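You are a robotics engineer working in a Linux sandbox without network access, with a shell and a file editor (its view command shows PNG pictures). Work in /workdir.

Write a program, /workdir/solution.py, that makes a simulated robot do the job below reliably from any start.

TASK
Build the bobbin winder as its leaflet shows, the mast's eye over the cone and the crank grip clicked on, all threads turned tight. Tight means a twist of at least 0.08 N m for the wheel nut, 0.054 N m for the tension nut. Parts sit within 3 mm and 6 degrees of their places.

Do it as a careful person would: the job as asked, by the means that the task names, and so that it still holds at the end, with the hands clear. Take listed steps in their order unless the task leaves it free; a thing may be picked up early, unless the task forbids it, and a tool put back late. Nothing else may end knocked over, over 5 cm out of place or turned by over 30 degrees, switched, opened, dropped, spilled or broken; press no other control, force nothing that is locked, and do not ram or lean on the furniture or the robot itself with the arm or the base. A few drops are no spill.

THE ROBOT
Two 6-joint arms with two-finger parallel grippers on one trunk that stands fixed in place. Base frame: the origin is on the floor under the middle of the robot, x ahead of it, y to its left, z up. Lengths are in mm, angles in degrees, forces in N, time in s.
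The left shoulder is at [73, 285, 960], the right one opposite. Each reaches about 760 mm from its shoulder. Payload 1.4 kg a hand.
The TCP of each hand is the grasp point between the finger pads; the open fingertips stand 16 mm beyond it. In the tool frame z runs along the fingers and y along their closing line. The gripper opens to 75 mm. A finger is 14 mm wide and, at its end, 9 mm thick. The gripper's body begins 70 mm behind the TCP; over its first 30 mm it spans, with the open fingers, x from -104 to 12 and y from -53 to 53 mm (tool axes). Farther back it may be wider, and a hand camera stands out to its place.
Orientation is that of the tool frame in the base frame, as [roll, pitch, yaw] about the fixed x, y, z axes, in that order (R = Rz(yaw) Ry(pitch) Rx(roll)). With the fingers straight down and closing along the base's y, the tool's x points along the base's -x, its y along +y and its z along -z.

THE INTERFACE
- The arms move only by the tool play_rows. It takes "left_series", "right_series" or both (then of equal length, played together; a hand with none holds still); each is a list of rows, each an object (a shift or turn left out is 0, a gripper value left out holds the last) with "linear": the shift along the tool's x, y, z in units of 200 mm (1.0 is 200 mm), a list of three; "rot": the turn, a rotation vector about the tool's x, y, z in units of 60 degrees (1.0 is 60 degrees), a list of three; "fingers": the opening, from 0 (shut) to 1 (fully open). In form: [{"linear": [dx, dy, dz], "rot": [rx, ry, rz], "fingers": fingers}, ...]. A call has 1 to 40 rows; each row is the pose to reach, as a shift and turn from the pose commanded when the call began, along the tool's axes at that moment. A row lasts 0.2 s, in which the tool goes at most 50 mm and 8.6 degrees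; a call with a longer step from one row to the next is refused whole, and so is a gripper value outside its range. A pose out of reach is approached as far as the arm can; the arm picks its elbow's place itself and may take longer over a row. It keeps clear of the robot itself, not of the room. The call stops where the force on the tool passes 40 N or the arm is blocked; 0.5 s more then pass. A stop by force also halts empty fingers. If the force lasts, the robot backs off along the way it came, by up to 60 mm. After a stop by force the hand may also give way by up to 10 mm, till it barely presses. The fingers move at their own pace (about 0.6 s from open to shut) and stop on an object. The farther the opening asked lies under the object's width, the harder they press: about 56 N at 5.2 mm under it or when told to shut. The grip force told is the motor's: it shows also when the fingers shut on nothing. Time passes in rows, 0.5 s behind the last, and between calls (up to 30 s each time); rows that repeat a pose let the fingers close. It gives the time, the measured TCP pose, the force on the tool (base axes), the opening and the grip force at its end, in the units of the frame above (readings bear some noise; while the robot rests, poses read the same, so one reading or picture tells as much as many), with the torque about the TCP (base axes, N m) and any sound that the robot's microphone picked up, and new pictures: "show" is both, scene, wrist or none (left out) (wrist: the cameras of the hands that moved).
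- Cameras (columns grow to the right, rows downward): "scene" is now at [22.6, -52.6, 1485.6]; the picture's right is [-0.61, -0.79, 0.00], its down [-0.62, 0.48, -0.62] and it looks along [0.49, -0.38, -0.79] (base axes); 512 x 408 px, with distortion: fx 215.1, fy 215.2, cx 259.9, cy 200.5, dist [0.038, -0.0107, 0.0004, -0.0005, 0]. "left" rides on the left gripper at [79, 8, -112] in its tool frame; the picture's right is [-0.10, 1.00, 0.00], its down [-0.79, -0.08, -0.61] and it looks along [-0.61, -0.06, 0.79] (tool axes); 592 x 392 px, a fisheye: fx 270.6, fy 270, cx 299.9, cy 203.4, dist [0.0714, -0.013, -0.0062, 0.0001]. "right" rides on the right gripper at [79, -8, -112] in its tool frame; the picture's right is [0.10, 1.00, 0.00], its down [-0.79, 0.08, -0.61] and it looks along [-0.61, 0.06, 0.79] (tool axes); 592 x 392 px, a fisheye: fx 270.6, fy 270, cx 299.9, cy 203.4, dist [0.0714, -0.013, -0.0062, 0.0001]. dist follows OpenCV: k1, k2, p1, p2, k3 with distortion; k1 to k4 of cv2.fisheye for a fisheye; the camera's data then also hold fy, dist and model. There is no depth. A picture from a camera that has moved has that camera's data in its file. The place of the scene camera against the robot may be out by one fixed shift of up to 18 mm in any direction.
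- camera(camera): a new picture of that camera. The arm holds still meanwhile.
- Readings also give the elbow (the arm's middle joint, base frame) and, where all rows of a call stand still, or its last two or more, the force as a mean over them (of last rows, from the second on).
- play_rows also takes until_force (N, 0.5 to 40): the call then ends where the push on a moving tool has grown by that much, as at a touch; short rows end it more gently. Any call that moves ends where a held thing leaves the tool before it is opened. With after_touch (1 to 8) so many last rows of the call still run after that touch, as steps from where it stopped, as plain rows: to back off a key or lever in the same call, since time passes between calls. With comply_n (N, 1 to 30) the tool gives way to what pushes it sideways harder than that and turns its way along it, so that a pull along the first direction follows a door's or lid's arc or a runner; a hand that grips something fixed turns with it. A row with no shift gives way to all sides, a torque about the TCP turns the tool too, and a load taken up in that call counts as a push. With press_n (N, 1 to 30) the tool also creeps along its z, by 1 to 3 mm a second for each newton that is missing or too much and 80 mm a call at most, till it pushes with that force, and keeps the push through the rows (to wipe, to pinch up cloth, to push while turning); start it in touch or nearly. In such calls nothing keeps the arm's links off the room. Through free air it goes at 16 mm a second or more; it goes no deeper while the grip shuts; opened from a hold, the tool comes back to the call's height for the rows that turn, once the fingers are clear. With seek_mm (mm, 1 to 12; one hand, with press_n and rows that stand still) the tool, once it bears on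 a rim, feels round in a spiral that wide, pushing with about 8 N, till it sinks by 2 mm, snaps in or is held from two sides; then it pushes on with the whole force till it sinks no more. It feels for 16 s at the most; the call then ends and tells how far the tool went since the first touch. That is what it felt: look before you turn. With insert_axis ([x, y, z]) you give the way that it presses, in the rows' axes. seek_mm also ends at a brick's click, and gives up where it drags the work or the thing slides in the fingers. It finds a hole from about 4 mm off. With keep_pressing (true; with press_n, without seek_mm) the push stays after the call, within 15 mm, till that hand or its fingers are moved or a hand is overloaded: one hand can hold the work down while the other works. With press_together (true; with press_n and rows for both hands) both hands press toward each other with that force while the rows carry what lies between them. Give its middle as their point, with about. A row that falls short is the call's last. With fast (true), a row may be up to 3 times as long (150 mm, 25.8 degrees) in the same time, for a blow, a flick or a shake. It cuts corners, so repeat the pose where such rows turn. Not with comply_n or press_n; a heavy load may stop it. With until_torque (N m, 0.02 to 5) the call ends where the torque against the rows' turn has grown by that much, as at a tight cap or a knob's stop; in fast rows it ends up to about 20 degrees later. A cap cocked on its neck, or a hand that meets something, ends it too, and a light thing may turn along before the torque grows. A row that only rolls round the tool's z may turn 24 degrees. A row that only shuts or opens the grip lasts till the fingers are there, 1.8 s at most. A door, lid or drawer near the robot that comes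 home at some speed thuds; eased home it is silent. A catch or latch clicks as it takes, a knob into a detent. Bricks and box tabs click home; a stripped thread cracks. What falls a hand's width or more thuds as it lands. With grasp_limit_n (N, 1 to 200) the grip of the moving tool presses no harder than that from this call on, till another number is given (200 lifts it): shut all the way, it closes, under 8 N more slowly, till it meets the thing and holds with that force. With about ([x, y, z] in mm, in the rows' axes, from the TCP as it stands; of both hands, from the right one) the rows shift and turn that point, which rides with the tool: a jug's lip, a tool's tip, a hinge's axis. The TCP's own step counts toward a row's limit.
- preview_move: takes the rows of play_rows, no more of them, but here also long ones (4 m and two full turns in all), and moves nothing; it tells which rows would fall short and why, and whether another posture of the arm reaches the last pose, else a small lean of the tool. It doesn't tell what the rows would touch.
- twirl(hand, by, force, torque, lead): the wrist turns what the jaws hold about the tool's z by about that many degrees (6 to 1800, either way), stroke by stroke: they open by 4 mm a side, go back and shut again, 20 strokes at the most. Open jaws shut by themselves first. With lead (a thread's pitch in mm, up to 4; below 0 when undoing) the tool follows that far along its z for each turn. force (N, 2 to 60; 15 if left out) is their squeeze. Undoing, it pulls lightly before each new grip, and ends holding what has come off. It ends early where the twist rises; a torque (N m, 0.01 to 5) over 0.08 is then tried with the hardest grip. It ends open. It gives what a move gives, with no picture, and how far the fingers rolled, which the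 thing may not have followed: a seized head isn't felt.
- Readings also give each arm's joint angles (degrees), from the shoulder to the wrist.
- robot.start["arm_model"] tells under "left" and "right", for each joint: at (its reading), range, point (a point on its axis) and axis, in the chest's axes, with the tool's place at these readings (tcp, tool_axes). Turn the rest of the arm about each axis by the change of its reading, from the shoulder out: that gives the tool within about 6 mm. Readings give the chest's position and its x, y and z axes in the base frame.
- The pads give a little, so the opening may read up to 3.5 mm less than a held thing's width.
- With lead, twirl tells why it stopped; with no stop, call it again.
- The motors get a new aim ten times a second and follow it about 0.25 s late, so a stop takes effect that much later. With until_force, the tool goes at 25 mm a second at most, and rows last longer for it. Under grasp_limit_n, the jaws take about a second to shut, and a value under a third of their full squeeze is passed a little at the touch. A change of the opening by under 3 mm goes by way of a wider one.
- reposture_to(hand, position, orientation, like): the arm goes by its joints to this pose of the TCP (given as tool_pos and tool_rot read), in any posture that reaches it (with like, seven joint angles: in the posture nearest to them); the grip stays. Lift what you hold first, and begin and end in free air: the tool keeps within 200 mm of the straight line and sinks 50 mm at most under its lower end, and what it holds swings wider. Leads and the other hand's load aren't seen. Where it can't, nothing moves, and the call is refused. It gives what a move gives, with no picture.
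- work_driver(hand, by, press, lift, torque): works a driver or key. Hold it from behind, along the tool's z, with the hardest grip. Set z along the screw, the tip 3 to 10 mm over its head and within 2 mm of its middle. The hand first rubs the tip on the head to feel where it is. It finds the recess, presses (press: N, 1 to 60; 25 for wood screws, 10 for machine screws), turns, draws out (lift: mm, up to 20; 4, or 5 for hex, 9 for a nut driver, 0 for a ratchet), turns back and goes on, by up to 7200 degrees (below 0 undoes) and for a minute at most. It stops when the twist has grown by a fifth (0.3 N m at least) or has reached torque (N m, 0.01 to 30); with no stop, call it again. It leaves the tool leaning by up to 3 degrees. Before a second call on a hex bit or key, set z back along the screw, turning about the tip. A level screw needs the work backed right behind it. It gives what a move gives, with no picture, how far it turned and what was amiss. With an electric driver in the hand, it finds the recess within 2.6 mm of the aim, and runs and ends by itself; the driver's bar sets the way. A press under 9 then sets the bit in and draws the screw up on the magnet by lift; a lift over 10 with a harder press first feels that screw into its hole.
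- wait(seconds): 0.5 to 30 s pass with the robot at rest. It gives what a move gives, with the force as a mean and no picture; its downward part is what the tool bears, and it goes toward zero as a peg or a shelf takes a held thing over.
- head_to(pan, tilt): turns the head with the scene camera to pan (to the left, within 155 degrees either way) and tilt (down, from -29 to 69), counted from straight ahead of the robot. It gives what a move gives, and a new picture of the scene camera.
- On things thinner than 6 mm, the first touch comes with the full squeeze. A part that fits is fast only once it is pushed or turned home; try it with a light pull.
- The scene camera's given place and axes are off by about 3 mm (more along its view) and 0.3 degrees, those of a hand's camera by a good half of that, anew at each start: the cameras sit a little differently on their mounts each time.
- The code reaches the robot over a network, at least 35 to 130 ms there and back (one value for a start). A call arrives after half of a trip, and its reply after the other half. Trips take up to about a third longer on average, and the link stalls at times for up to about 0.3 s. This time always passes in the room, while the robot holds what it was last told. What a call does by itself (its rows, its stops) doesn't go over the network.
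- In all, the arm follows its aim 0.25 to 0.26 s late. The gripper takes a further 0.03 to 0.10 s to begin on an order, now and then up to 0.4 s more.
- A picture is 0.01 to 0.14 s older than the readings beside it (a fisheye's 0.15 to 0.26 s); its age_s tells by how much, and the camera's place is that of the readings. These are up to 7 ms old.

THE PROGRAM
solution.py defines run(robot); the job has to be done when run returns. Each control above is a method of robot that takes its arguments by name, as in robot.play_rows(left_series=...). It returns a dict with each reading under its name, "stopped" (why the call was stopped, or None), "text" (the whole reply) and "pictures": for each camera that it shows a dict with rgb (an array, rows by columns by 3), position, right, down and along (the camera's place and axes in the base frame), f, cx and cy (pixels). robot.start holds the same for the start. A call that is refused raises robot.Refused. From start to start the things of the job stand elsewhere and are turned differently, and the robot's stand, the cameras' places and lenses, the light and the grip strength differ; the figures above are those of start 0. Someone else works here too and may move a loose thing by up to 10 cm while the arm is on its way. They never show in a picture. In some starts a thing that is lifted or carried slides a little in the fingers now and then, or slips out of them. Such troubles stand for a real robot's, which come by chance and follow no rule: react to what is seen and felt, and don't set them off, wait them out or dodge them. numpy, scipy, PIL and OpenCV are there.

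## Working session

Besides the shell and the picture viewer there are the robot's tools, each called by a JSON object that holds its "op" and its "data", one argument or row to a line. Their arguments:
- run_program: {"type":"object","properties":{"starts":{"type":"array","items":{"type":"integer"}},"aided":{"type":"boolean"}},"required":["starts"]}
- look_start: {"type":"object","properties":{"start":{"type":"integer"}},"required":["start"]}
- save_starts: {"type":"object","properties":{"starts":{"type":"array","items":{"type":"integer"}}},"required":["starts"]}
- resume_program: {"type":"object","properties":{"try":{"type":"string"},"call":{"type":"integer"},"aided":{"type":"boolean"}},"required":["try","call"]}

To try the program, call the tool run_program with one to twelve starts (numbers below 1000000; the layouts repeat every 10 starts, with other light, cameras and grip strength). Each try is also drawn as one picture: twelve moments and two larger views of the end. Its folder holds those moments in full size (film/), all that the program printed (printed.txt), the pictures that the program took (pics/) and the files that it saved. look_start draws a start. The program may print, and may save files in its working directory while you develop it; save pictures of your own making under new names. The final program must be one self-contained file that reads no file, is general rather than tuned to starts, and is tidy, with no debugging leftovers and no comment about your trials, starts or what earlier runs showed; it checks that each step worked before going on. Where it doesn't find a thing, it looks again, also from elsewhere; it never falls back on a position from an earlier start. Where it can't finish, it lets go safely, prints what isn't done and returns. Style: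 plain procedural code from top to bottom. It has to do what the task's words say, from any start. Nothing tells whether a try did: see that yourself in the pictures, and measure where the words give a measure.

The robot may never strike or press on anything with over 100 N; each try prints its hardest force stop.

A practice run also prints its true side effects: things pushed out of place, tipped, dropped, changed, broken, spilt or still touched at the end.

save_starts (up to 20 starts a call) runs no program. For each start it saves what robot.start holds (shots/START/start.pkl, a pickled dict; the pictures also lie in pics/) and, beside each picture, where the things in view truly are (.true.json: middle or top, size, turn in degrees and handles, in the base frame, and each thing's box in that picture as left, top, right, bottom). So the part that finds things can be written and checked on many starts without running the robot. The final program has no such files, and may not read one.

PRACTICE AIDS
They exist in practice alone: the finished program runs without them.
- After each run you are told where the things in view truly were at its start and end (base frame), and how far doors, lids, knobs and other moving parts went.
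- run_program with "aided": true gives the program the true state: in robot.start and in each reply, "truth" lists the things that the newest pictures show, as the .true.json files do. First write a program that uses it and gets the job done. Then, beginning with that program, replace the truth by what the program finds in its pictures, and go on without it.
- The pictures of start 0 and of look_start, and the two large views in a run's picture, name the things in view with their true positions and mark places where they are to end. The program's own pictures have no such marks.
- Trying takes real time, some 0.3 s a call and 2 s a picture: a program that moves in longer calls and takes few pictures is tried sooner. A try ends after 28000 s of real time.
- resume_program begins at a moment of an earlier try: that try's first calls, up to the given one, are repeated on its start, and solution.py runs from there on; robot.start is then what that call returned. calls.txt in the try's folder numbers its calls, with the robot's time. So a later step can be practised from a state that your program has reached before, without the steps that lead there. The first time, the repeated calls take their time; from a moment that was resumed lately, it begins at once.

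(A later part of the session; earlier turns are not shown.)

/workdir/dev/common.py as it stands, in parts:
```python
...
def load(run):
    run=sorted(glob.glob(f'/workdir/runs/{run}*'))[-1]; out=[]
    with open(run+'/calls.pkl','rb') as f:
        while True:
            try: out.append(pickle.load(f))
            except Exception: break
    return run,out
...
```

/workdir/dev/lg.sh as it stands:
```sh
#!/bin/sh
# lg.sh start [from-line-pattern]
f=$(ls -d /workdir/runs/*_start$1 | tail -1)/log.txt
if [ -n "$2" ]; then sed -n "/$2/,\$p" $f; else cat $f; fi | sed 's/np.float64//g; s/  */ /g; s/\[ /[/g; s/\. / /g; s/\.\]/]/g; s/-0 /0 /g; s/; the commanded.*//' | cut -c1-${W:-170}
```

```bash
cd /workdir; dev/lg.sh 43 | head -150
```

```text
[43 85] left [0.5 -0.5 0.6 1 -0.3 -0.2 -0.1 0 0.2 0.5 -1.2 2 0.4 -1.1] 7
[43 85] right [0.8 -1.1 1.3 -0.9 -0.9 2.2 -0.4 0.1 -0.3 -0.5 2 -4.1 0.1 -0.7] 9
[43 85] base off [0 0 0.57 -1.53 -0.52 0 ] wall 608.0
[43 85] find wheel True 8 [-0.6 1.8 -0.1 0 -8 ]
[45 98] find cone True 9 [1.1 0.5 0.4 0 -133 ]
[45 98] find board True 9 [391.9 79.6 -70.9 92 -46 ]
[45 98] find block True 9 [37.3 -63.5 -71 92 -46 ]
[45 98] find rod True 9 [0.1 -0.6 -0.4 0 1 ]
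[45 98] find washer True 9 [1 1.2 -0.6 0 9 ]
[45 98] find disc True 9 [0.5 0.7 -0.5 0 9 ]
[45 98] find disc True 9 [-0.3 0.9 -0.4 0 9 ]
[45 98] find seat True 9 [-0.3 1.7 -0.1 0 -96 ]
[45 98] find crank grip True 9 [0.7 -0.4 0 0 124 ]
[45 98] find bobbin True 9 [-1.1 1.9 0 0 140 ]
[45 98] find tension nut True 9 [-0.3 2.7 0 0 -125 ]
[45 98] find tyre True 9 [0 3.6 -0.5 0 -139 ]
[45 98] find wheel nut True 9 [1.6 2.1 -0.5 0 16 ]
[45 98] find mast True 9 [-0.8 -0.2 1.1 92 -46 ]
[47 134] find spindle True 10 [0.4 3.6 -0.5 0 -172 ]
[49 141] find spring True 11 [-1.1 1 0 0 -113 ]
[49 141] CHECKPOINT survey
[49 141] STEP 4 spindle 0
[51 148] see spindle inspect sc 0.54 col 0.75 moved [1.7 -3.9 0.5]
[51 148] pick spindle right tilt 10 at [2 0 29]
[53 151] see spindle pick sc 0.47 col 0.85 moved [0.9 0.4 0.2]
[55 154] see spindle pick sc 0.61 col 0.74 moved [0.8 0.3 -0.5]
[58 158] picked w 17.0 58.1 sc 0.56 slip [0.2 -0.3 0 0 0.1 0 ] err [-1.7 0.6 0.4 0 -172 ]
[60 163] near [0.4 2.5 13.5] true [0.8 2 14.5 1 -123 ] lean 0.6 slip [-0.2 0.1 -0.2] sc 0.66 0.75 F [0 0 0]
[62 166] near [-0.6 0.6 2.3] true [-0.2 0 3.5 1 -123 ] lean 0.3 slip [-0.1 0.1 -0.2] sc 0.64 0.66 F [0 0 -1]
[64 169] touch [-0.5 0.3 -7.9] true [-0.2 0 -7.5 1 -123 ] lean 0.4 slip [0 0.2 -0.1] sc 0.55 0.69 F [0 0 -0]
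[65 169] touch [-0.4 0.2 -8.2] true [-0.2 0 -7.5 1 -123 ] lean 0.1 slip [0 0.2 -0.1] sc 0.55 0.69 F [0 0 -0]
[67 171] touch [-0.5 0.5 -8.9] true [-0.2 0 -8.5 1 -123 ] lean 0.3 slip [-0.1 0.1 -0.2] sc 0.56 0.67 F [-1 0 4]
[70 176] touch [-0.9 0 -10 ] true [-0.2 -1 -8.5 1 -123 ] lean 0.2 slip [-0.1 0.1 -0.1] sc 0.52 0.69 F [-1 -2 3]
[73 181] touch [-1 -0.1 -10.7] true [-0.2 -1 -8.5 1 -123 ] lean 0.2 slip [-0.1 0.1 -0.2] sc 0.58 0.66 F [-2 -1 2]
[77 185] mounted spindle 0.65 186 [108.1 0.1 19.7] lean 0.9
[77 185] seated True true [-0.2 0 20.5 0 -123 ]
[77 185] CHECKPOINT spindle
[77 185] STEP 5 tyre 0
[79 191] see tyre inspect sc 0.8 col 0.8 moved [1.3 -2.1 0.5]
[79 191] pick tyre right tilt 20 at [2 2 19]
[81 194] see tyre pick sc 0.81 col 0.78 moved [0.7 -0.4 0.1]
[85 202] see tyre pick sc 0.73 col 0.73 moved [-1 1.2 1 ]
[87 204] see tyre pick sc 0.67 col 0.72 moved [0.5 -0.6 0.4]
[90 208] picked w 25.6 57.7 sc 0.79 slip [0.1 -0.1 0 0 0.3 0.1] err [-2.3 1.9 1.2 2 -140 ]
[92 212] near [-2.7 2.1 30.4] true [-1.2 1.9 33.3 3 -99 ] lean 0.4 slip [0.1 0.2 0.1] sc 0.65 0.66 F [-1 0 0]
[94 215] near [2.6 -0.6 3.9] true [4.1 -1 6.3 2 -99 ] lean 1.7 slip [0.1 0.1 0.1] sc 0.64 0.67 F [1 0 -1]
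[96 219] touch [-2 0.3 -3.8] true [-1 0.1 0.3 3 -99 ] lean 1.8 slip [0 0.1 0.1] sc 0.63 0.64 F [0 0 1]
[98 222] touch [-6.1 0.2 -11.2] true [0 -0.9 -7.7 3 -99 ] lean 1.5 slip [0.3 0.1 0.1] sc 0.57 0.66 F [0 -1 -1]
[100 227] touch [4.6 0.2 -3.2] true [7.4 -0.3 0.3 2 -99 ] lean 2.0 slip [0.2 0 0.1] sc 0.61 0.57 F [0 0 2]
[102 230] touch [5.2 0.1 -3.5] true [7 -0.2 0.3 2 -99 ] lean 1.3 slip [0.1 0.2 0.1] sc 0.6 0.66 F [-1 1 3]
[104 235] touch [-0.1 -0.2 -4.4] true [0.4 -0.9 -0.7 2 -99 ] lean 0.3 slip [0 0.2 0.1] sc 0.57 0.64 F [0 0 1]
[106 238] touch [-0.2 0.9 -14.3] true [0.7 0.4 -10.7 2 -99 ] lean 0.6 slip [0.2 0.2 0.1] sc 0.57 0.64 F [2 0 0]
[107 238] touch [-4.6 0.7 -13.8] true [0.7 0.4 -10.7 2 -99 ] lean 0.5 slip [0.1 0.1 0.1] sc 0.55 0.67 F [2 0 0]
[109 243] touch [-0.1 0.9 -21.6] true [0.9 0.5 -17.7 2 -99 ] lean 0.3 slip [-0.2 0.1 0 ] sc 0.54 0.71 F [0 -1 2]
[111 246] touch [-4.3 1.1 -26.3] true [0.9 0.5 -17.7 2 -99 ] lean 21.5 slip [0 0 0] sc 0.63 0.71 F [-1 0 1]
[115 252] mounted tyre 0.64 99 [107.6 0.2 22.8] lean 0.4
[115 252] seated True true [0.8 0.4 24.5 0 -99 ]
[115 252] CHECKPOINT tyre
[115 252] STEP 6 bobbin 0
[117 259] see bobbin inspect sc 0.88 col 0.8 moved [-0.7 1.1 0.9]
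[117 259] pick bobbin right tilt 10 at [2 0 18]
[119 262] see bobbin pick sc 0.77 col 0.95 moved [-0.1 0.1 0.8]
[121 265] see bobbin pick sc 0.78 col 0.91 moved [-0.5 0 0.5]
[124 268] picked w 18.2 57.6 sc 0.78 slip [0.1 0.3 0 0 0 0.1] err [0.1 2.7 -1.8 0 141 ]
[126 273] near [0.4 2 14.4] true [-0.1 1.1 15.2 0 -146 ] lean 1.1 slip [-0.1 -0.2 -0.1] sc 0.66 0.68 F [-1 0 -0]
[128 276] near [1.2 -0.6 4 ] true [1 -0.9 5.2 1 -146 ] lean 0.9 slip [-0.4 0 -0.1] sc 0.77 0.66 F [0 1 -0]
[130 279] touch [1 1.5 -6 ] true [0.4 0.4 -5.8 1 -146 ] lean 0.6 slip [-0.2 -0.1 -0.1] sc 0.71 0.68 F [1 0 0]
[131 279] touch [1.2 1.7 -6.2] true [0.6 0.7 -5.8 1 -146 ] lean 0.6 slip [-0.2 -0.1 -0.1] sc 0.71 0.65 F [1 0 0]
[134 283] touch [0.9 1 -15.5] true [0.3 0.4 -14.8 1 -146 ] lean 0.9 slip [-0.3 0.1 -0.1] sc 0.71 0.65 F [0 -1 2]
[138 287] mounted bobbin 0.6 116 [107.3 -0.1 42.5] lean 0.8
[138 287] seated True true [0.1 -0.1 42 0 -146 ]
[138 287] CHECKPOINT bobbin
[138 287] STEP 7 disc 0
[140 293] see disc inspect sc 0.82 col 0.86 moved [-1 -2.3 2.3]
[140 293] pick disc right tilt 15 at [0 2 15]
[142 297] see disc pick sc 0.82 col 0.87 moved [0.4 -0.3 2.3]
[144 301] see disc pick sc 0.73 col 0.45 moved [-1.4 1.4 -0.2]
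[147 304] picked w 24.7 57.6 sc 0.42 slip [0.1 0 0 -0.1 -0.2 0.2] err [-0.9 2 -0.4 2 9 ]
[149 308] near [-0.7 -1.2 14.9] true [-1 0 15.3 2 9 ] lean 0.2 slip [-0.3 -0.3 0.2] sc 0.43 0.8 F [0 0 -0]
[151 311] near [-1.9 0.8 3.8] true [0 2 4.3 2 9 ] lean 0.5 slip [-0.1 -0.3 0.2] sc 0.43 0.61 F [0 0 1]
[153 314] touch [-0.1 0.3 -0.7] true [1 1 0.3 2 10 ] lean 0.9 slip [-0.3 -0.3 0.2] sc 0.41 0.61 F [0 0 5]
[155 318] touch [0.3 -1.7 -0.8] true [1 -1 0.3 2 10 ] lean 0.7 slip [-0.4 -0.4 0.3] sc 0.44 0.6 F [-1 0 4]
[157 321] touch [0.5 0.4 -1.2] true [2 1 0.3 2 10 ] lean 0.5 slip [0.1 -0.3 0.3] sc 0.4 0.62 F [0 0 5]
[159 324] touch [0.5 -1.5 -7.3] true [0 0 -6.7 2 10 ] lean 1.0 slip [0 -0.6 0.6] sc 0.56 0.79 F [0 -1 0]
[160 324] touch [0.5 -1.6 -7.3] true [0 0 -6.7 2 10 ] lean 1.1 slip [0.1 -0.5 0.5] sc 0.5 0.8 F [0 -1 0]
[165 331] touch [0.5 -0.9 -32.5] true [0 0 -31.7 2 10 ] lean 1.0 slip [-0.4 -0.5 0.4] sc 0.46 0.75 F [-1 -1 5]
[169 335] mounted disc 0.72 98 [-25 -25.2 32.7] lean 0.5
[169 335] seated True true [0 0 32.5 0 10 ]
[169 335] CHECKPOINT disc
[169 335] STEP 8 disc 0
[171 340] see disc inspect sc 0.82 col 0.82 moved [-0.8 -0.7 2.3]
[171 340] pick disc right tilt 20 at [-1 3 15]
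[173 344] see disc pick sc 0.84 col 0.87 moved [0.3 0 2.1]
[176 350] see disc pick sc 0.75 col 0.6 moved [-1.2 1 -0.5]
[179 353] picked w 24.6 58.3 sc 0.53 slip [-0.3 -0.1 0 0.2 -0.4 0.5] err [-0.4 0.7 -0.9 3 9 ]
[181 355] near [-2.6 -2 16.2] true [-2 -1 16.3 3 0 ] lean 1.0 slip [0.2 -0.2 0.3] sc 0.51 0.78 F [0 0 1]
[183 358] near [-0.6 0.7 5.3] true [1 1 5.3 3 -1 ] lean 0.1 slip [0.2 -0.2 0.3] sc 0.53 0.59 F [0 0 0]
[185 361] touch [-0.1 -1.6 -7.7] true [0 -1 -7.7 3 0 ] lean 0.6 slip [0.2 -0.2 0.3] sc 0.5 0.74 F [1 0 -1]
[186 361] touch [-0.2 -1.6 -7.7] true [0 -1 -7.7 3 0 ] lean 0.5 slip [0.2 -0.2 0.3] sc 0.51 0.75 F [1 0 -1]
[190 367] touch [-1.6 -1.4 -25.9] true [0 -1 -25.7 3 0 ] lean 0.6 slip [0.3 -0.1 0.3] sc 0.59 0.6 F [-1 -1 3]
[194 371] mounted disc 0.7 99 [-25.2 -25.3 36.9] lean 0.6
[194 371] seated True true [0 0 32.5 0 10 ]
[194 371] CHECKPOINT disc
[194 371] STEP 9 spring 0
[196 376] see spring inspect sc 0.71 col 0.61 moved [-2.6 0.8 -0.3]
[196 376] pick spring right tilt 15 at [2 1 21]
[198 379] see spring pick sc 0.49 col 0.55 moved [0.9 -0.8 -0.3]
[200 383] see spring pick sc 0.55 col 0.22 moved [1.2 1 -0.2]
[203 388] see spring pick sc 0.56 col 0.27 moved [1.1 1.5 0.2]
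[205 390] see spring pick sc 0.57 col 0.26 moved [-0.2 -0.1 -0.1]
[208 394] picked w 9.8 57.5 sc 0.6 slip [0 0 0 0 0 0] err [0.6 -1.9 7.3 0 -112 ]
[210 399] near [0 0.3 16.8] true [-3 -2 24.8 1 179 ] lean 0.1 slip [-0.5 0 -0.1] sc 0.56 0.61 F [-1 0 0]
[212 402] near [2.8 1.2 4.3] true [0 -2 12.8 1 178 ] lean 0.8 slip [-0.3 0.1 -0.1] sc 0.51 0.78 F [-1 0 0]
[214 406] touch [-2.1 -3.1 -16.8] true [-6 -6 1.8 1 179 ] lean 0.5 slip [0 0 -0] sc 0.71 0.73 F [-1 0 -0]
[215 406] touch [-1.9 -2.9 -16.7] true [-6 -6 1.8 1 179 ] lean 0.5 slip [0 0 -0] sc 0.75 0.72 F [-1 0 -0]
[218 410] touch [-3.1 -2.7 -28.7] true [-6 -6 -10.2 1 179 ] lean 0.5 slip [-0.1 0 0 ] sc 0.59 0.69 F [0 0 0]
[220 412] touch [-3.8 -2.7 -32.6] true [-7 -6 -14.2 1 179 ] lean 0.5 slip [-0.3 0 -0.1] sc 0.66 0.66 F [-1 0 0]
[222 414] touch [-3.9 -1.9 -37.6] true [-7 -5 -19.2 1 179 ] lean 0.5 slip [-0.2 0.4 0 ] sc 0.68 0.71 F [1 0 0]
[224 416] touch [-4.3 -2 -40.4] true [-7 -5 -22.2 1 179 ] lean 0.5 slip [-0.2 0.5 0 ] sc 0.77 0.66 F [0 0 2]
[226 417] touch [-4.4 -2 -40.5] true [-7 -5 -22.2 1 179 ] lean 0.5 slip [-0.2 0.5 0 ] sc 0.74 0.7 F [-1 0 2]
[230 422] mounted spring 0.41 60 [-24.3 -25.1 42.8] lean 0.6
[232 429] mounted spring 0.41 57 [-24.7 -24.4 42.1] lean 0.4
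[232 429] seated False true [-7 -5 42 0 179]
[232 429] STEP 9 spring 1
[234 433] see spring inspect sc 0.6 col 0.63 moved [-4.4 6.7 0.4]
[234 433] pick spring right tilt 20 at [-3 0 21]
[236 438] see spring pick sc 0.57 col 0.61 moved [-0.9 1.4 -1.1]
[238 442] see spring pick sc 0.62 col 0.27 moved [-0.4 0.1 0.6]
[241 445] picked w 9.8 58.0 sc 0.67 slip [0 0 0 0.2 0 0.2] err [-0.5 -0.6 0.9 0 179 ]
[243 449] near [-0.5 -0.5 16.3] true [0 -2 17.8 0 -102 ] lean 0.4 slip [0.2 -0.2 0.1] sc 0.63 0.79 F [0 0 0]
[245 452] near [-0.2 -0.1 4.9] true [0 -1 5.8 0 -102 ] lean 0.2 slip [0.2 0.1 0.2] sc 0.74 0.73 F [0 0 1]
[247 455] touch [-1 2.3 -6.4] true [0 -1 -5.2 0 -102 ] lean 9.7 slip [0 0 0] sc 0.74 0.82 F [0 0 0]
[248 455] touch [-1 2.2 -6.4] true [0 -1 -5.2 0 -102 ] lean 9.7 slip [0 0 -0] sc 0.76 0.81 F [0 0 0]
[252 460] touch [-1.9 3.1 -23.4] true [-1 0 -22.2 0 -102 ] lean 9.9 slip [-0.1 0.2 -0.1] sc 0.66 0.77 F [-1 -1 4]
[256 465] mounted spring 0.54 59 [-25.7 -25.4 41.6] lean 0.3
[256 465] seated True true [-1 0 42 0 -102]
[256 465] CHECKPOINT spring
[256 465] STEP 10 tension nut 0
[258 469] see tension nut inspect sc 0.88 col 0.87 moved [-1.4 0 0.9]
[258 469] pick tension nut right tilt 20 at [3 -1 19]
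[260 472] see tension nut pick sc 0.89 col 0.86 moved [-0.1 0.8 0.5]
[262 475] see tension nut pick sc 0.75 col 0.83 moved [0 1.2 1.4]
[265 479] picked w 15.3 58.1 sc 0.7 slip [0 0 0 0 0.1 0 ] err [1.6 2.3 -0.6 0 -126 ]
[267 486] near [-2 0.6 16.4] true [-2 0 16.8 0 24 ] lean 0.5 slip [-0.1 0.1 0 ] sc 0.72 0.72 F [-1 0 -0]
[269 489] near [0.3 -0.8 4.4] true [1 -1 4.8 0 24 ] lean 0.2 slip [-0.1 0.2 0 ] sc 0.7 0.72 F [1 0 0]
[271 492] touch [-0.2 -0.2 -0.5] true [0 0 -0.2 0 24 ] lean 0.0 slip [-0.2 0.2 0 ] sc 0.71 0.73 F [-1 1 2]
[272 495] stroke -50.0 M [0.08, 0.2, 0.02] lag [-0.2 0.9 -0.7 -0.2 0.5 -0.8] w 15.2 None
[274 496] touch [-0.2 -0.4 -0.1] true [0 0 -0.2 0 -26 ] lean 0.4 slip [-0.1 0.1 0 ] sc 0.65 0.65 F [-2 -1 -5]
[279 505] stroke -50.0 M [-0.04, 0.11, 0.03] lag [-0.2 0.8 -0.8 0.5 0.1 -0.7] w 16.1 None
[283 512] stroke -50.0 M [0.01, 0.01, 0.06] lag [-0.1 0.8 -1 0.6 0.1 -0.8] w 16.0 None
```

```bash
cd /workdir; ls out | head -80; cat dev/showfit.py; cat dev/common.py; ls runs/018_start47 runs/018_start47/film | head -50
```

```text
a.png
b.png
cal1.pkl
cal3.pkl
closeups.pkl
f1.txt
f2.txt
lay0.png
lay1.png
lay2.png
maps.png
masts.pkl
resid.pkl
side.png
src_015
state30.pkl
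state35.pkl
top.png
truths.pkl
# showfit.py run n1,n2,... [kind] : pictures with the fits drawn in
exec(open('/workdir/dev/common.py').read())
run,L=load(sys.argv[1]); ims=[]; sc=float(os.environ.get('SC',1.3))
for n in map(int,sys.argv[2].split(',')):
    v=get_view(run,L,n); im=canvas(v,sc); last={}
    for e in L:
        if e[0]=='fit' and e[1]==n and isinstance(e[2],str) and (len(sys.argv)<4 or e[2] in sys.argv[3].split(',')) and e[5]>=last.get(e[2],(0,)*6)[5]: last[e[2]]=e
    for e in last.values(): v.T=e[7]; draw(im,v,SHAPES[e[2]],e[4],sc,(0,255,0) if e[2]!='base' else (255,0,255),e[8],9)
    ims.append(label(im,f'{n} '+' '.join(f'{k} {e[5]:.2f}' for k,e in last.items())))
sheet(ims,int(os.environ.get('COLS',2)))
import sys,glob,pickle,time,os
for f in sorted(glob.glob('/workdir/src/*.py')): exec(compile(open(f).read(),f,'exec'),globals())
np.set_printoptions(precision=2,suppress=True,linewidth=200)
def canvas(view,sc=2,g=.7):
    im=cv2.resize(view.rgb[...,::-1],None,fx=sc,fy=sc,interpolation=cv2.INTER_CUBIC); return (255*(im/255.)**g).astype(np.uint8)
def dots(im,uv,sc,col=(0,255,0),r=12):
    for p in np.reshape(uv,(-1,2)):
        if abs(p).max()<2000: cv2.circle(im,tuple(np.round(((p+.5)*sc-.5)*16).astype(int)),r,col,-1,cv2.LINE_AA,4)
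def draw(im,view,shape,T,sc,col=(0,255,0),cover=(),r=12): dots(im,visible_edges(view,shape,T,cover)[1],sc,col,r)
def sheet(ims,cols,name='/workdir/out/a.png'):
    H=max(i.shape[0] for i in ims);W=max(i.shape[1] for i in ims)
    ims=[np.pad(i,((0,H-i.shape[0]),(0,W-i.shape[1]),(0,0))) for i in ims]
    while len(ims)%cols: ims.append(ims[0]*0)
    cv2.imwrite(name,np.vstack([np.hstack(ims[i:i+cols]) for i in range(0,len(ims),cols)]))
def label(im,t,at=(3,14),col=(0,255,255)):
    im=np.ascontiguousarray(im); cv2.putText(im,str(t),tuple(map(int,at)),0,.45,col,1,cv2.LINE_AA); return im
def load(run):
    run=sorted(glob.glob(f'/workdir/runs/{run}*'))[-1]; out=[]
    with open(run+'/calls.pkl','rb') as f:
        while True:
            try: out.append(pickle.load(f))
            except Exception: break
    return run,out
def get_view(run,L,n,hand=None):
    v=[e for e in L if e[0]=='view' and e[1]==n and (hand is None or e[2]['hand']==hand)][-1]; d=v[2]; cam=d['hand'] or 'scene'
    ns=[e[1] for e in L if e[0]=='call' and cam in e[4]['pictures']]; fs=sorted(glob.glob(f'{run}/pics/*_{cam}.png'),key=lambda f:int(os.path.basename(f).split('_')[0]))
    pic=dict([e for e in L if e[0]=='call' and e[1]==n][0][4]['pictures'][cam]); pic['rgb']=cv2.imread(fs[ns.index(n)-len(ns)])[...,::-1].copy()
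    job.arms={h:Record(fault=f if len(f)==14 else np.r_[f+np.r_[0,-1.7,1.5,-1.4,np.zeros(8)],0,0],mount=m,q=d.get('q'),play=d.get('play'),width=d.get('width'),holds=None) for h,(f,m) in v[3].items()}
    view=view_of(pic,d['hand']); view.n=n; return view
def reading(r,h): return pose(Rotation.from_euler('xyz',r[h+'_tool_rot'],degrees=True).as_matrix(),r[h+'_tool_pos'])
def crop(v,shape,T,p,half=13,size=220,raw=False,cover=(),more=()):
    c=pixels(v,apply(T,p)); d=norm(apply(T,p)-v.T[:3,3]); hp=half*270/d; sc=size/2/hp
    M=np.array([[sc,0,size/2-sc*c[0]],[0,sc,size/2-sc*c[1]]]); im=cv2.warpAffine(v.rgb[...,::-1],M,(size,size),flags=cv2.INTER_CUBIC).astype(float)
    lo,hi=np.percentile(im,[1,98]); im=(255*np.clip((im-lo*.6)/(hi-lo*.6+1),0,1)**.8).astype(np.uint8)
    if not raw:
        for (sh,TT,cv),col in zip([(shape,T,cover)]+list(more),[(0,0,255),(0,255,0),(255,255,0),(255,0,255)]*9):
            for u in visible_edges(v,sh,TT,cv)[1]:
                if abs(M@np.r_[u,1]).max()<2000: cv2.circle(im,tuple(np.round((M@np.r_[u,1])*16).astype(int)),13,col,-1,cv2.LINE_AA,4)
    return im[::-1,::-1].copy()
def dimfit(make,P,free,items,spread,iters=4,prior=1.5):
    """items: records with view,T,cover. Gauss-Newton on the shape's numbers with poses free."""
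    from scipy.spatial import cKDTree
    P=dict(P); P0=dict(P)
    for it in range(iters):
        H=np.eye(len(free))/prior**2; g=np.array([(P0[k]-P[k])/prior**2 for k in free]); sc=[]
        for m in items:
            v=m.view; T0=getattr(m,'T0',m.T); f=fit_edges(v,lambda at:visible_edges(v,make(P),at,m.cover),m.T,spread,(3,2,2),T0); m.T=f.T; m.score=f.score; sc.append(f.score)
            E,uv,nn=visible_edges(v,make(P),m.T,m.cover)
            if len(E)<10: continue
            reach=3 if it<iters-2 else 2
            off,con=nearest_edges(v.rgb.astype(np.float32),uv,nn,reach); w=np.clip(con/.06,0,1)**2/(1+(off/(.3*reach+.2))**2)**2*E[:,9]
            moved=project(v,apply(inv(v.T)@m.T,E[:,:3]+.05*np.eye(3)[:,None])); sl=np.sum((moved-uv)*nn,-1).T/.05
            Jp=np.column_stack([np.radians(np.cross(E[:,:3],sl)),sl]); Jd=[]
            for k in free:
                E2=outline(v,make({**P,k:P[k]+.05}),m.T); d,i=cKDTree(np.c_[E2[:,:3],E2[:,6:9]*2]).query(np.c_[E[:,:3],E[:,6:9]*2]); dd=E2[i,:3]-E[:,:3]; dd-=np.sum(dd*E[:,3:6],1,keepdims=True)*E[:,3:6]
                Jd.append(np.where(norm(dd,axis=1)<.08,np.sum(dd*sl,1)/.05,0))
            Jd=np.array(Jd).T; A=Jp.T@(Jp*w[:,None])+np.diag(1/np.square(spread)); B=Jp.T@(Jd*w[:,None])
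            H+=Jd.T@(Jd*w[:,None])-B.T@np.linalg.solve(A,B); g+=Jd.T@(w*off)-B.T@np.linalg.solve(A,Jp.T@(w*off)-step_of(inv(T0)@m.T)/np.square(spread))
        st=np.linalg.solve(H,g)
        for k,s in zip(free,st): P[k]+=float(np.clip(1.3*s,-1,1))
    print('score',np.round(np.mean(sc),3),len(items),{k:(round(P[k],2),round(float(s),2)) for k,s in zip(free,np.sqrt(np.diag(inv(H))))})
    return P
def plot(series,W=330,H=330,title=''):
    im=np.full((H,W,3),255,np.uint8); P=np.vstack([np.c_[x,y] for x,y in series]); lo,hi=P.min(0),P.max(0); hi=np.maximum(hi,lo+1e-6)
    f=lambda p:np.c_[20+(p[:,0]-lo[0])/(hi[0]-lo[0])*(W-30),H-20-(p[:,1]-lo[1])/(hi[1]-lo[1])*(H-40)].astype(np.int32)
    for v in (0,):
        cv2.polylines(im,[f(np.array([[lo[0],v],[hi[0],v]])),f(np.array([[v,lo[1]],[v,hi[1]]]))],False,(200,200,200))
    for (x,y),c in zip(series,[(200,0,0),(0,0,200),(0,150,0),(150,0,150),(0,130,200)]*5):
        u=f(np.c_[x,y]); cv2.polylines(im,[u],False,c,1,cv2.LINE_AA)
        for p in u: cv2.circle(im,tuple(map(int,p)),2,c,-1)
    return label(im,f'{title} x {lo[0]:.1f}..{hi[0]:.1f} y {lo[1]:.2f}..{hi[1]:.2f}',col=(0,0,0))
runs/018_start47:
calls.pkl
calls.txt
ckpt_105.pkl
ckpt_136.pkl
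ckpt_212.pkl
ckpt_45.pkl
ckpt_68.pkl
film
film.png
log.txt
pics
printed.txt
solution.py

runs/018_start47/film:
00_0s.png
01_16s.png
02_42s.png
03_62s.png
04_88s.png
05_134s.png
06_171s.png
07_206s.png
08_245s.png
09_296s.png
10_372s.png
11_434s.png
```

```bash
cd /workdir; dev/lg.sh 43 "STEP 10" | tail -32; dev/lg.sh 47 "STEP 14"
```

```text
[371 677] stroke -50.0 M [-0.07, 0.09, 0.01] lag [-0.3 0.8 -0.8 0.4 0.1 -0.7] w 16.1 None
[375 684] stroke -50.0 M [-0.02, -0.03, 0.04] lag [-0.2 0.7 -0.5 0.1 0.2 -0.4] w 16.2 None
[379 692] stroke -50.0 M [-0.04, 0.09, 0.01] lag [-0.3 0.6 -0.5 0.4 0 -0.6] w 16.3 None
[383 700] stroke -50.0 M [0.02, 0.0, -0.03] lag [-0.1 0.8 -0.7 0.3 0.1 -0.6] w 16.0 None
[387 707] stroke -50.0 M [-0.04, 0.01, 0.01] lag [-0.3 0.5 -0.2 0.1 0.2 -0.2] w 16.3 None
[391 715] stroke -50.0 M [-0.03, 0.01, -0.01] lag [-0.3 0.6 -0.4 0.2 0.3 -0.5] w 16.2 None
[395 722] stroke -50.0 M [-0.02, 0.08, 0.06] lag [-0.3 0.8 -0.7 0.5 0.2 -0.5] w 16.2 None
[399 730] stroke -50.0 M [-0.03, 0.05, 0.01] lag [-0.3 1 -1.1 0.8 0.1 -0.6] w 16.4 None
[403 737] stroke -50.0 M [-0.01, 0.01, 0.02] lag [-0.2 0.5 -0.4 0.1 0.2 -0.6] w 16.3 None
[407 745] stroke -50.0 M [-0.01, -0.06, 0.02] lag [-0.3 0.3 -0.1 0 0.3 -0.4] w 16.1 None
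[411 752] stroke -50.0 M [0.0, -0.09, 0.02] lag [-0.2 0.5 -0.5 0.4 0.2 -0.5] w 16.3 None
[415 759] stroke -50.0 M [0.06, -0.03, 0.04] lag [-0.2 0.8 -0.9 0.6 0 -0.6] w 16.3 None
[419 767] stroke -50.0 M [-0.03, 0.03, 0.01] lag [-0.3 0.9 -1.2 1 0.3 -0.5] w 16.0 None
[423 774] stroke -50.0 M [0.0, -0.01, 0.02] lag [-0.3 0.6 -0.6 0.4 0.2 -0.4] w 16.2 None
[427 782] stroke -50.0 M [0.01, 0.04, 0.03] lag [-0.3 0.8 -1.1 0.9 0.2 -0.3] w 16.0 None
[431 789] stroke -50.0 M [0.01, -0.08, 0.03] lag [-0.4 0.4 -0.3 0.2 0.4 -0.2] w 16.4 None
[435 797] stroke -50.0 M [0.0, 0.09, 0.0] lag [-0.3 0.3 -0.1 0 0.1 -0.4] w 16.3 None
[439 804] stroke -50.0 M [-0.04, 0.06, -0.02] lag [-0.3 0.6 -0.8 0.6 0.4 -0.4] w 16.3 None
[443 812] stroke -50.0 M [0.01, -0.01, 0.02] lag [-0.2 0.5 -0.3 0.2 -0.1 -0.6] w 15.9 None
[447 819] stroke -50.0 M [-0.03, 0.05, 0.03] lag [-0.3 0.7 -0.7 0.5 0.3 -0.5] w 16.0 None
[451 826] stroke -50.0 M [0.02, -0.09, 0.03] lag [-0.3 0 0.3 -0.4 0.2 -0.3] w 16.1 None
[455 834] TEXT stopped in row 5 (right hand): the torque grew by the amount asked
[455 834] stroke -50.0 M [-0.04, 0.05, -0.07] lag [0 0 0 0 0 0] w 15.9 stopped in row 5 (right hand): the torque grew by the amount asked
[459 841] stroke -50.0 M [0.01, 0.01, 0.07] lag [-0.1 0.8 -1.6 0.9 0.5 -1.1] w 17.4 None
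[463 849] TEXT stopped in row 6 (right hand): the torque grew by the amount asked
[463 849] stroke -50.0 M [0.02, -0.04, 0.0] lag [0 0 0 0 0 0] w 16.7 stopped in row 6 (right hand): the torque grew by the amount asked
[467 855] TEXT stopped in row 6 (right hand): the torque grew by the amount asked
[467 855] stroke -50.0 M [-0.01, -0.06, 0.02] lag [0 0 0 0 0 0] w 16.3 stopped in row 6 (right hand): the torque grew by the amount asked
[471 859] mounted tension nut 0.79 88 [-24.8 -25.3 58.4] lean 0.5
[471 859] seated True true [0 0 58 0 133]
[471 859] CHECKPOINT tension nut
[471 859] END cpu 145.1
[136 267] STEP 14 mast 0
[138 273] see mast inspect sc 0.68 col 0.92 moved [-0.2 3.8 1.2]
[140 276] see mast inspect sc 0.63 col 0.89 moved [4.2 -1.8 0.9]
[140 276] pick mast right tilt 7 at [4 -8 127]
[142 296] see mast pick sc 0.61 col 0.92 moved [-0.3 -1.2 0.5]
[144 300] see mast pick sc 0.64 col 0.88 moved [2.9 -0.7 -0.3]
[146 303] see mast pick sc 0.64 col 0.92 moved [-2.8 3 0.8]
[148 306] see mast pick sc 0.68 col 0.9 moved [0.2 -0.9 0.4]
[153 313] picked w 2.1 51.1 sc 0.7 slip [0.5 0.4 -0.4 -0.3 1.3 -0.1] err [0 1 -1.1 92 132 ]
[160 324] laid mast [271 -262 746] err [0.5 0.5 0.9 92 118 ]
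[162 329] see mast inspect sc 0.57 col 0.9 moved [-1.9 1.3 2.4]
[164 333] see mast inspect sc 0.79 col 0.91 moved [2.5 -1 2.8]
[164 333] pick mast right tilt 38 at [4 -6 85]
[166 339] see mast pick sc 0.57 col 0.93 moved [-0.5 4.1 -2 ]
[170 348] see mast pick sc 0.71 col 0.89 moved [-0.4 -0.1 1 ]
[174 356] see mast pick sc 0.68 col 0.93 moved [0 -0.4 0.3]
[178 364] see mast pick sc 0.7 col 0.9 moved [0 -0.5 0 ]
[184 376] TROUBLE the fingers missed the mast
[186 379] STEP 14 mast 1
[188 384] see mast inspect sc 0.57 col 0.92 moved [0.4 2.6 -2.2]
[190 388] see mast inspect sc 0.73 col 0.89 moved [0.6 -1.9 1.9]
[190 388] pick mast right tilt 36 at [4 -6 85]
[192 394] see mast pick sc 0.6 col 0.92 moved [-2.4 -0.2 -1.4]
[196 403] see mast pick sc 0.69 col 0.89 moved [-0.1 -0.5 0.7]
[200 411] see mast pick sc 0.68 col 0.89 moved [-0.2 0.3 0.6]
[204 419] see mast pick sc 0.66 col 0.9 moved [0.3 -0.8 -0.1]
[210 431] TROUBLE the fingers missed the mast
[212 434] CHECKPOINT mast
[212 434] END cpu 118.93
```

View /workdir/runs/018_start47/film.png

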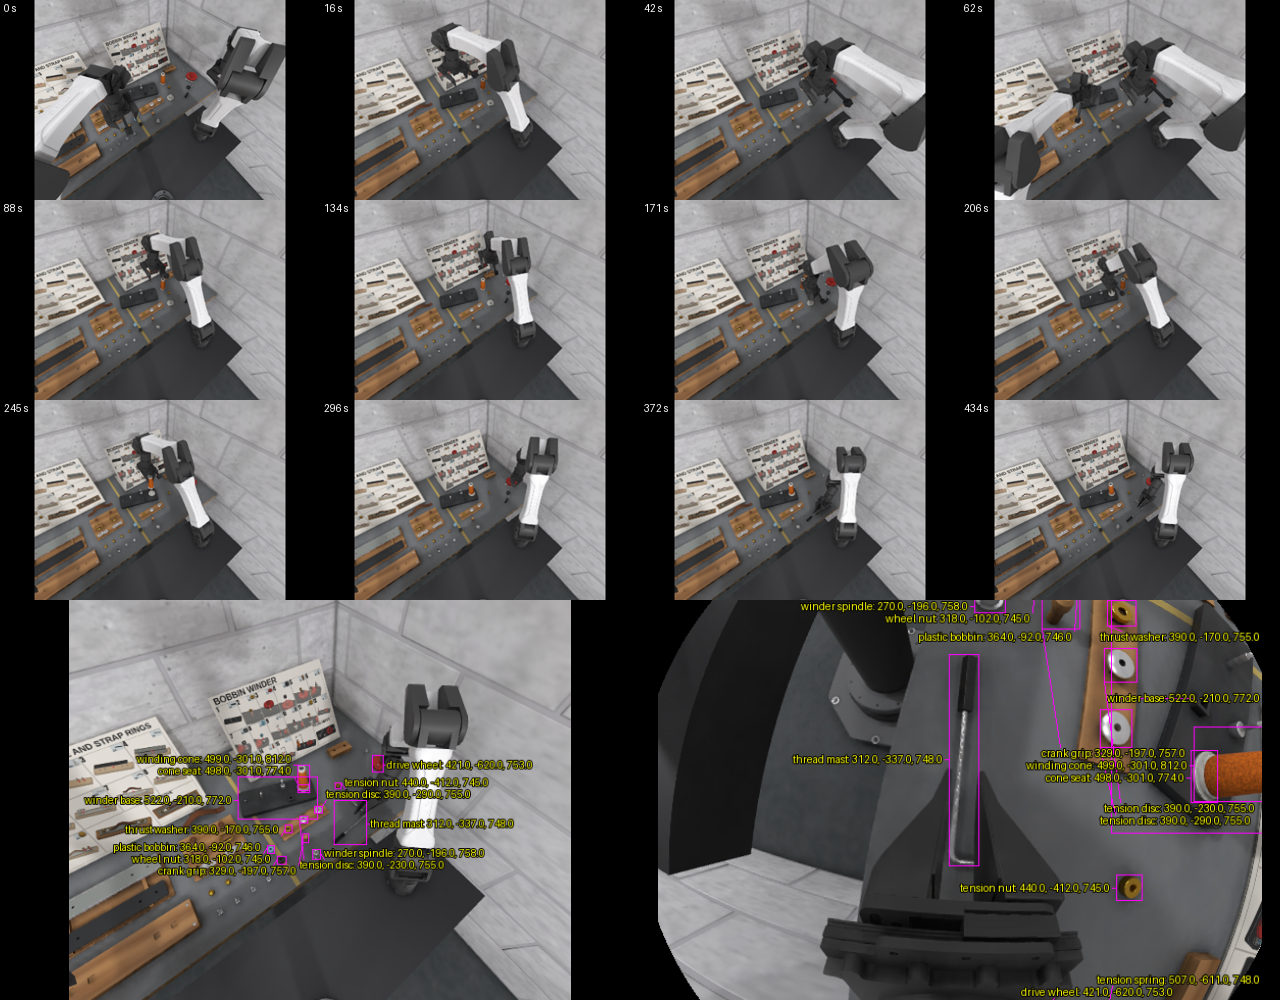

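```bash
cd /workdir; cat > /tmp/c.py <<'E'
exec(open('/workdir/dev/common.py').read())
run,L=load('018_start47')
for e in L:
    if e[0]=='call' and e[1] in (149,150,151,152,153,181,182,183,184,185,186,209,210,211):
        r=e[4]
        if 'clock' in r: print(e[1],e[2],r['right_tool_pos'],r['right_tool_rot'],r['right_grip_width'],r['right_finger_force'],r['right_wrist_force'],[l for l in r['text'].split('\n') if not l.startswith(('left','right','chest','head','clock'))], [(t['centre'],t['tilt']) for t in r.get('truth',[]) if t['name']=='thread mast'])
E
python /tmp/c.py; cat dev/leaf.py | head -30
```

```text
149 play_rows [354.7, -563.9, 758.5] [179.0, 5.8, 112.8] 18.2 0.1 [-0.2, 0.3, 4.4] [] [([366.0, -508.0, 748.0], 92)]
150 play_rows [354.3, -564.4, 759.0] [179.0, 5.8, 112.7] 18.2 0.1 [0.0, 0.8, 0.2] [] [([366.0, -508.0, 748.0], 92)]
151 play_rows [354.4, -564.4, 759.0] [179.0, 5.8, 112.7] 2.1 50.6 [-0.1, 0.5, 0.2] [] [([366.0, -508.0, 748.0], 92)]
152 play_rows [355.1, -565.5, 798.0] [178.9, 5.9, 112.5] 2.1 51.1 [0.0, -0.8, -0.1] [] [([367.0, -509.0, 786.0], 92)]
181 play_rows [283.9, -344.7, 770.0] [179.6, -41.0, 97.2] 18.4 0.1 [-2.5, -1.3, 4.5] [] [([316.0, -337.0, 748.0], 92)]
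182 play_rows [284.5, -345.3, 770.5] [179.9, -41.6, 97.0] 18.3 0.0 [-3.5, -0.5, 11.5] [] [([316.0, -337.0, 748.0], 92)]
183 play_rows [283.1, -344.4, 771.7] [-179.9, -41.9, 96.9] 18.6 0.0 [-0.3, 0.2, 0.8] [] [([316.0, -337.0, 748.0], 92)]
184 play_rows [284.1, -345.1, 771.4] [179.7, -41.8, 97.0] 0.0 35.6 [-0.4, -0.1, -0.3] [] [([314.0, -337.0, 748.0], 92)]
185 play_rows [283.8, -345.1, 771.5] [-180.0, -41.8, 96.7] 14.0 0.1 [0.4, 0.5, -0.1] [] [([314.0, -337.0, 748.0], 92)]
186 play_rows [288.6, -370.4, 814.6] [179.6, -41.8, 96.8] 14.0 0.0 [0.1, 0.2, 0.7] [] [([314.0, -337.0, 748.0], 92)]
209 play_rows [282.1, -346.6, 769.7] [179.8, -39.5, 96.3] 17.9 0.1 [0.4, -1.0, -0.8] [] [([314.0, -337.0, 748.0], 92)]
210 play_rows [282.1, -345.8, 771.0] [179.9, -39.9, 96.0] 0.0 39.2 [0.6, 0.0, 1.3] [] [([311.0, -338.0, 752.0], 92)]
211 play_rows [282.8, -346.3, 770.2] [179.7, -39.6, 96.4] 13.8 0.1 [-1.0, 0.7, 0.2] [] [([312.0, -337.0, 748.0], 92)]
import numpy as np,pickle,cv2
from scipy.optimize import least_squares
d=pickle.load(open('shots/0/start.pkl','rb')); c=d['pictures']['scene']
K=np.array([[c['f'],0,c['cx']],[0,c['fy'],c['cy']],[0,0,1]])
def ray(u,v):
    x,y=cv2.undistortPoints(np.array([[[u,v]]],float),K,c['dist'])[0,0]
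    return x*c['right']+y*c['down']+c['along']
def onz(u,v,z): r=ray(u,v); return c['position']+r*(z-c['position'][2])/r[2]
BL=onz(264/1.6,342/1.6,740);BR=onz(390/1.6,272/1.6,740);print(BL,BR,np.linalg.norm(BL-BR))
e=(BR-BL)/np.linalg.norm(BR-BL)
for B,uv in [(BL,(190,226)),(BR,(357,167))]:
    r=ray(uv[0]/1.6,uv[1]/1.6); t=(B-c['position'])@e/(r@e); print(c['position']+t*r)
for uv in [(530,330),(395,220),(335,470),(300,415),(178,545)]: print(uv,onz(uv[0]/1.6,uv[1]/1.6,740))
```

```bash
cd /workdir; grep -n "" runs/018_start47/calls.txt | sed -n '178,186p;204,212p' | cut -c1-150; ls runs/018_start47/pics | tail -8; python dev/showfit.py 018_start47 178,204,153,148 mast && echo ok
```

```text
178:178 363.7 s camera
179:179 366.5 s play_rows
180:180 369.0 s play_rows
181:181 371.4 s play_rows
182:182 373.3 s play_rows
183:183 374.4 s play_rows
184:184 375.6 s play_rows
185:185 376.9 s play_rows
186:186 378.7 s play_rows
204:204 418.9 s camera
205:205 421.7 s play_rows
206:206 424.1 s play_rows
207:207 426.6 s play_rows
208:208 428.5 s play_rows
209:209 429.5 s play_rows
210:210 430.8 s play_rows
211:211 432.0 s play_rows
212:212 434.1 s play_rows
225_right.json
225_right.png
229_right.json
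229_right.png
233_right.json
233_right.png
238_right.json
238_right.png
ok
```

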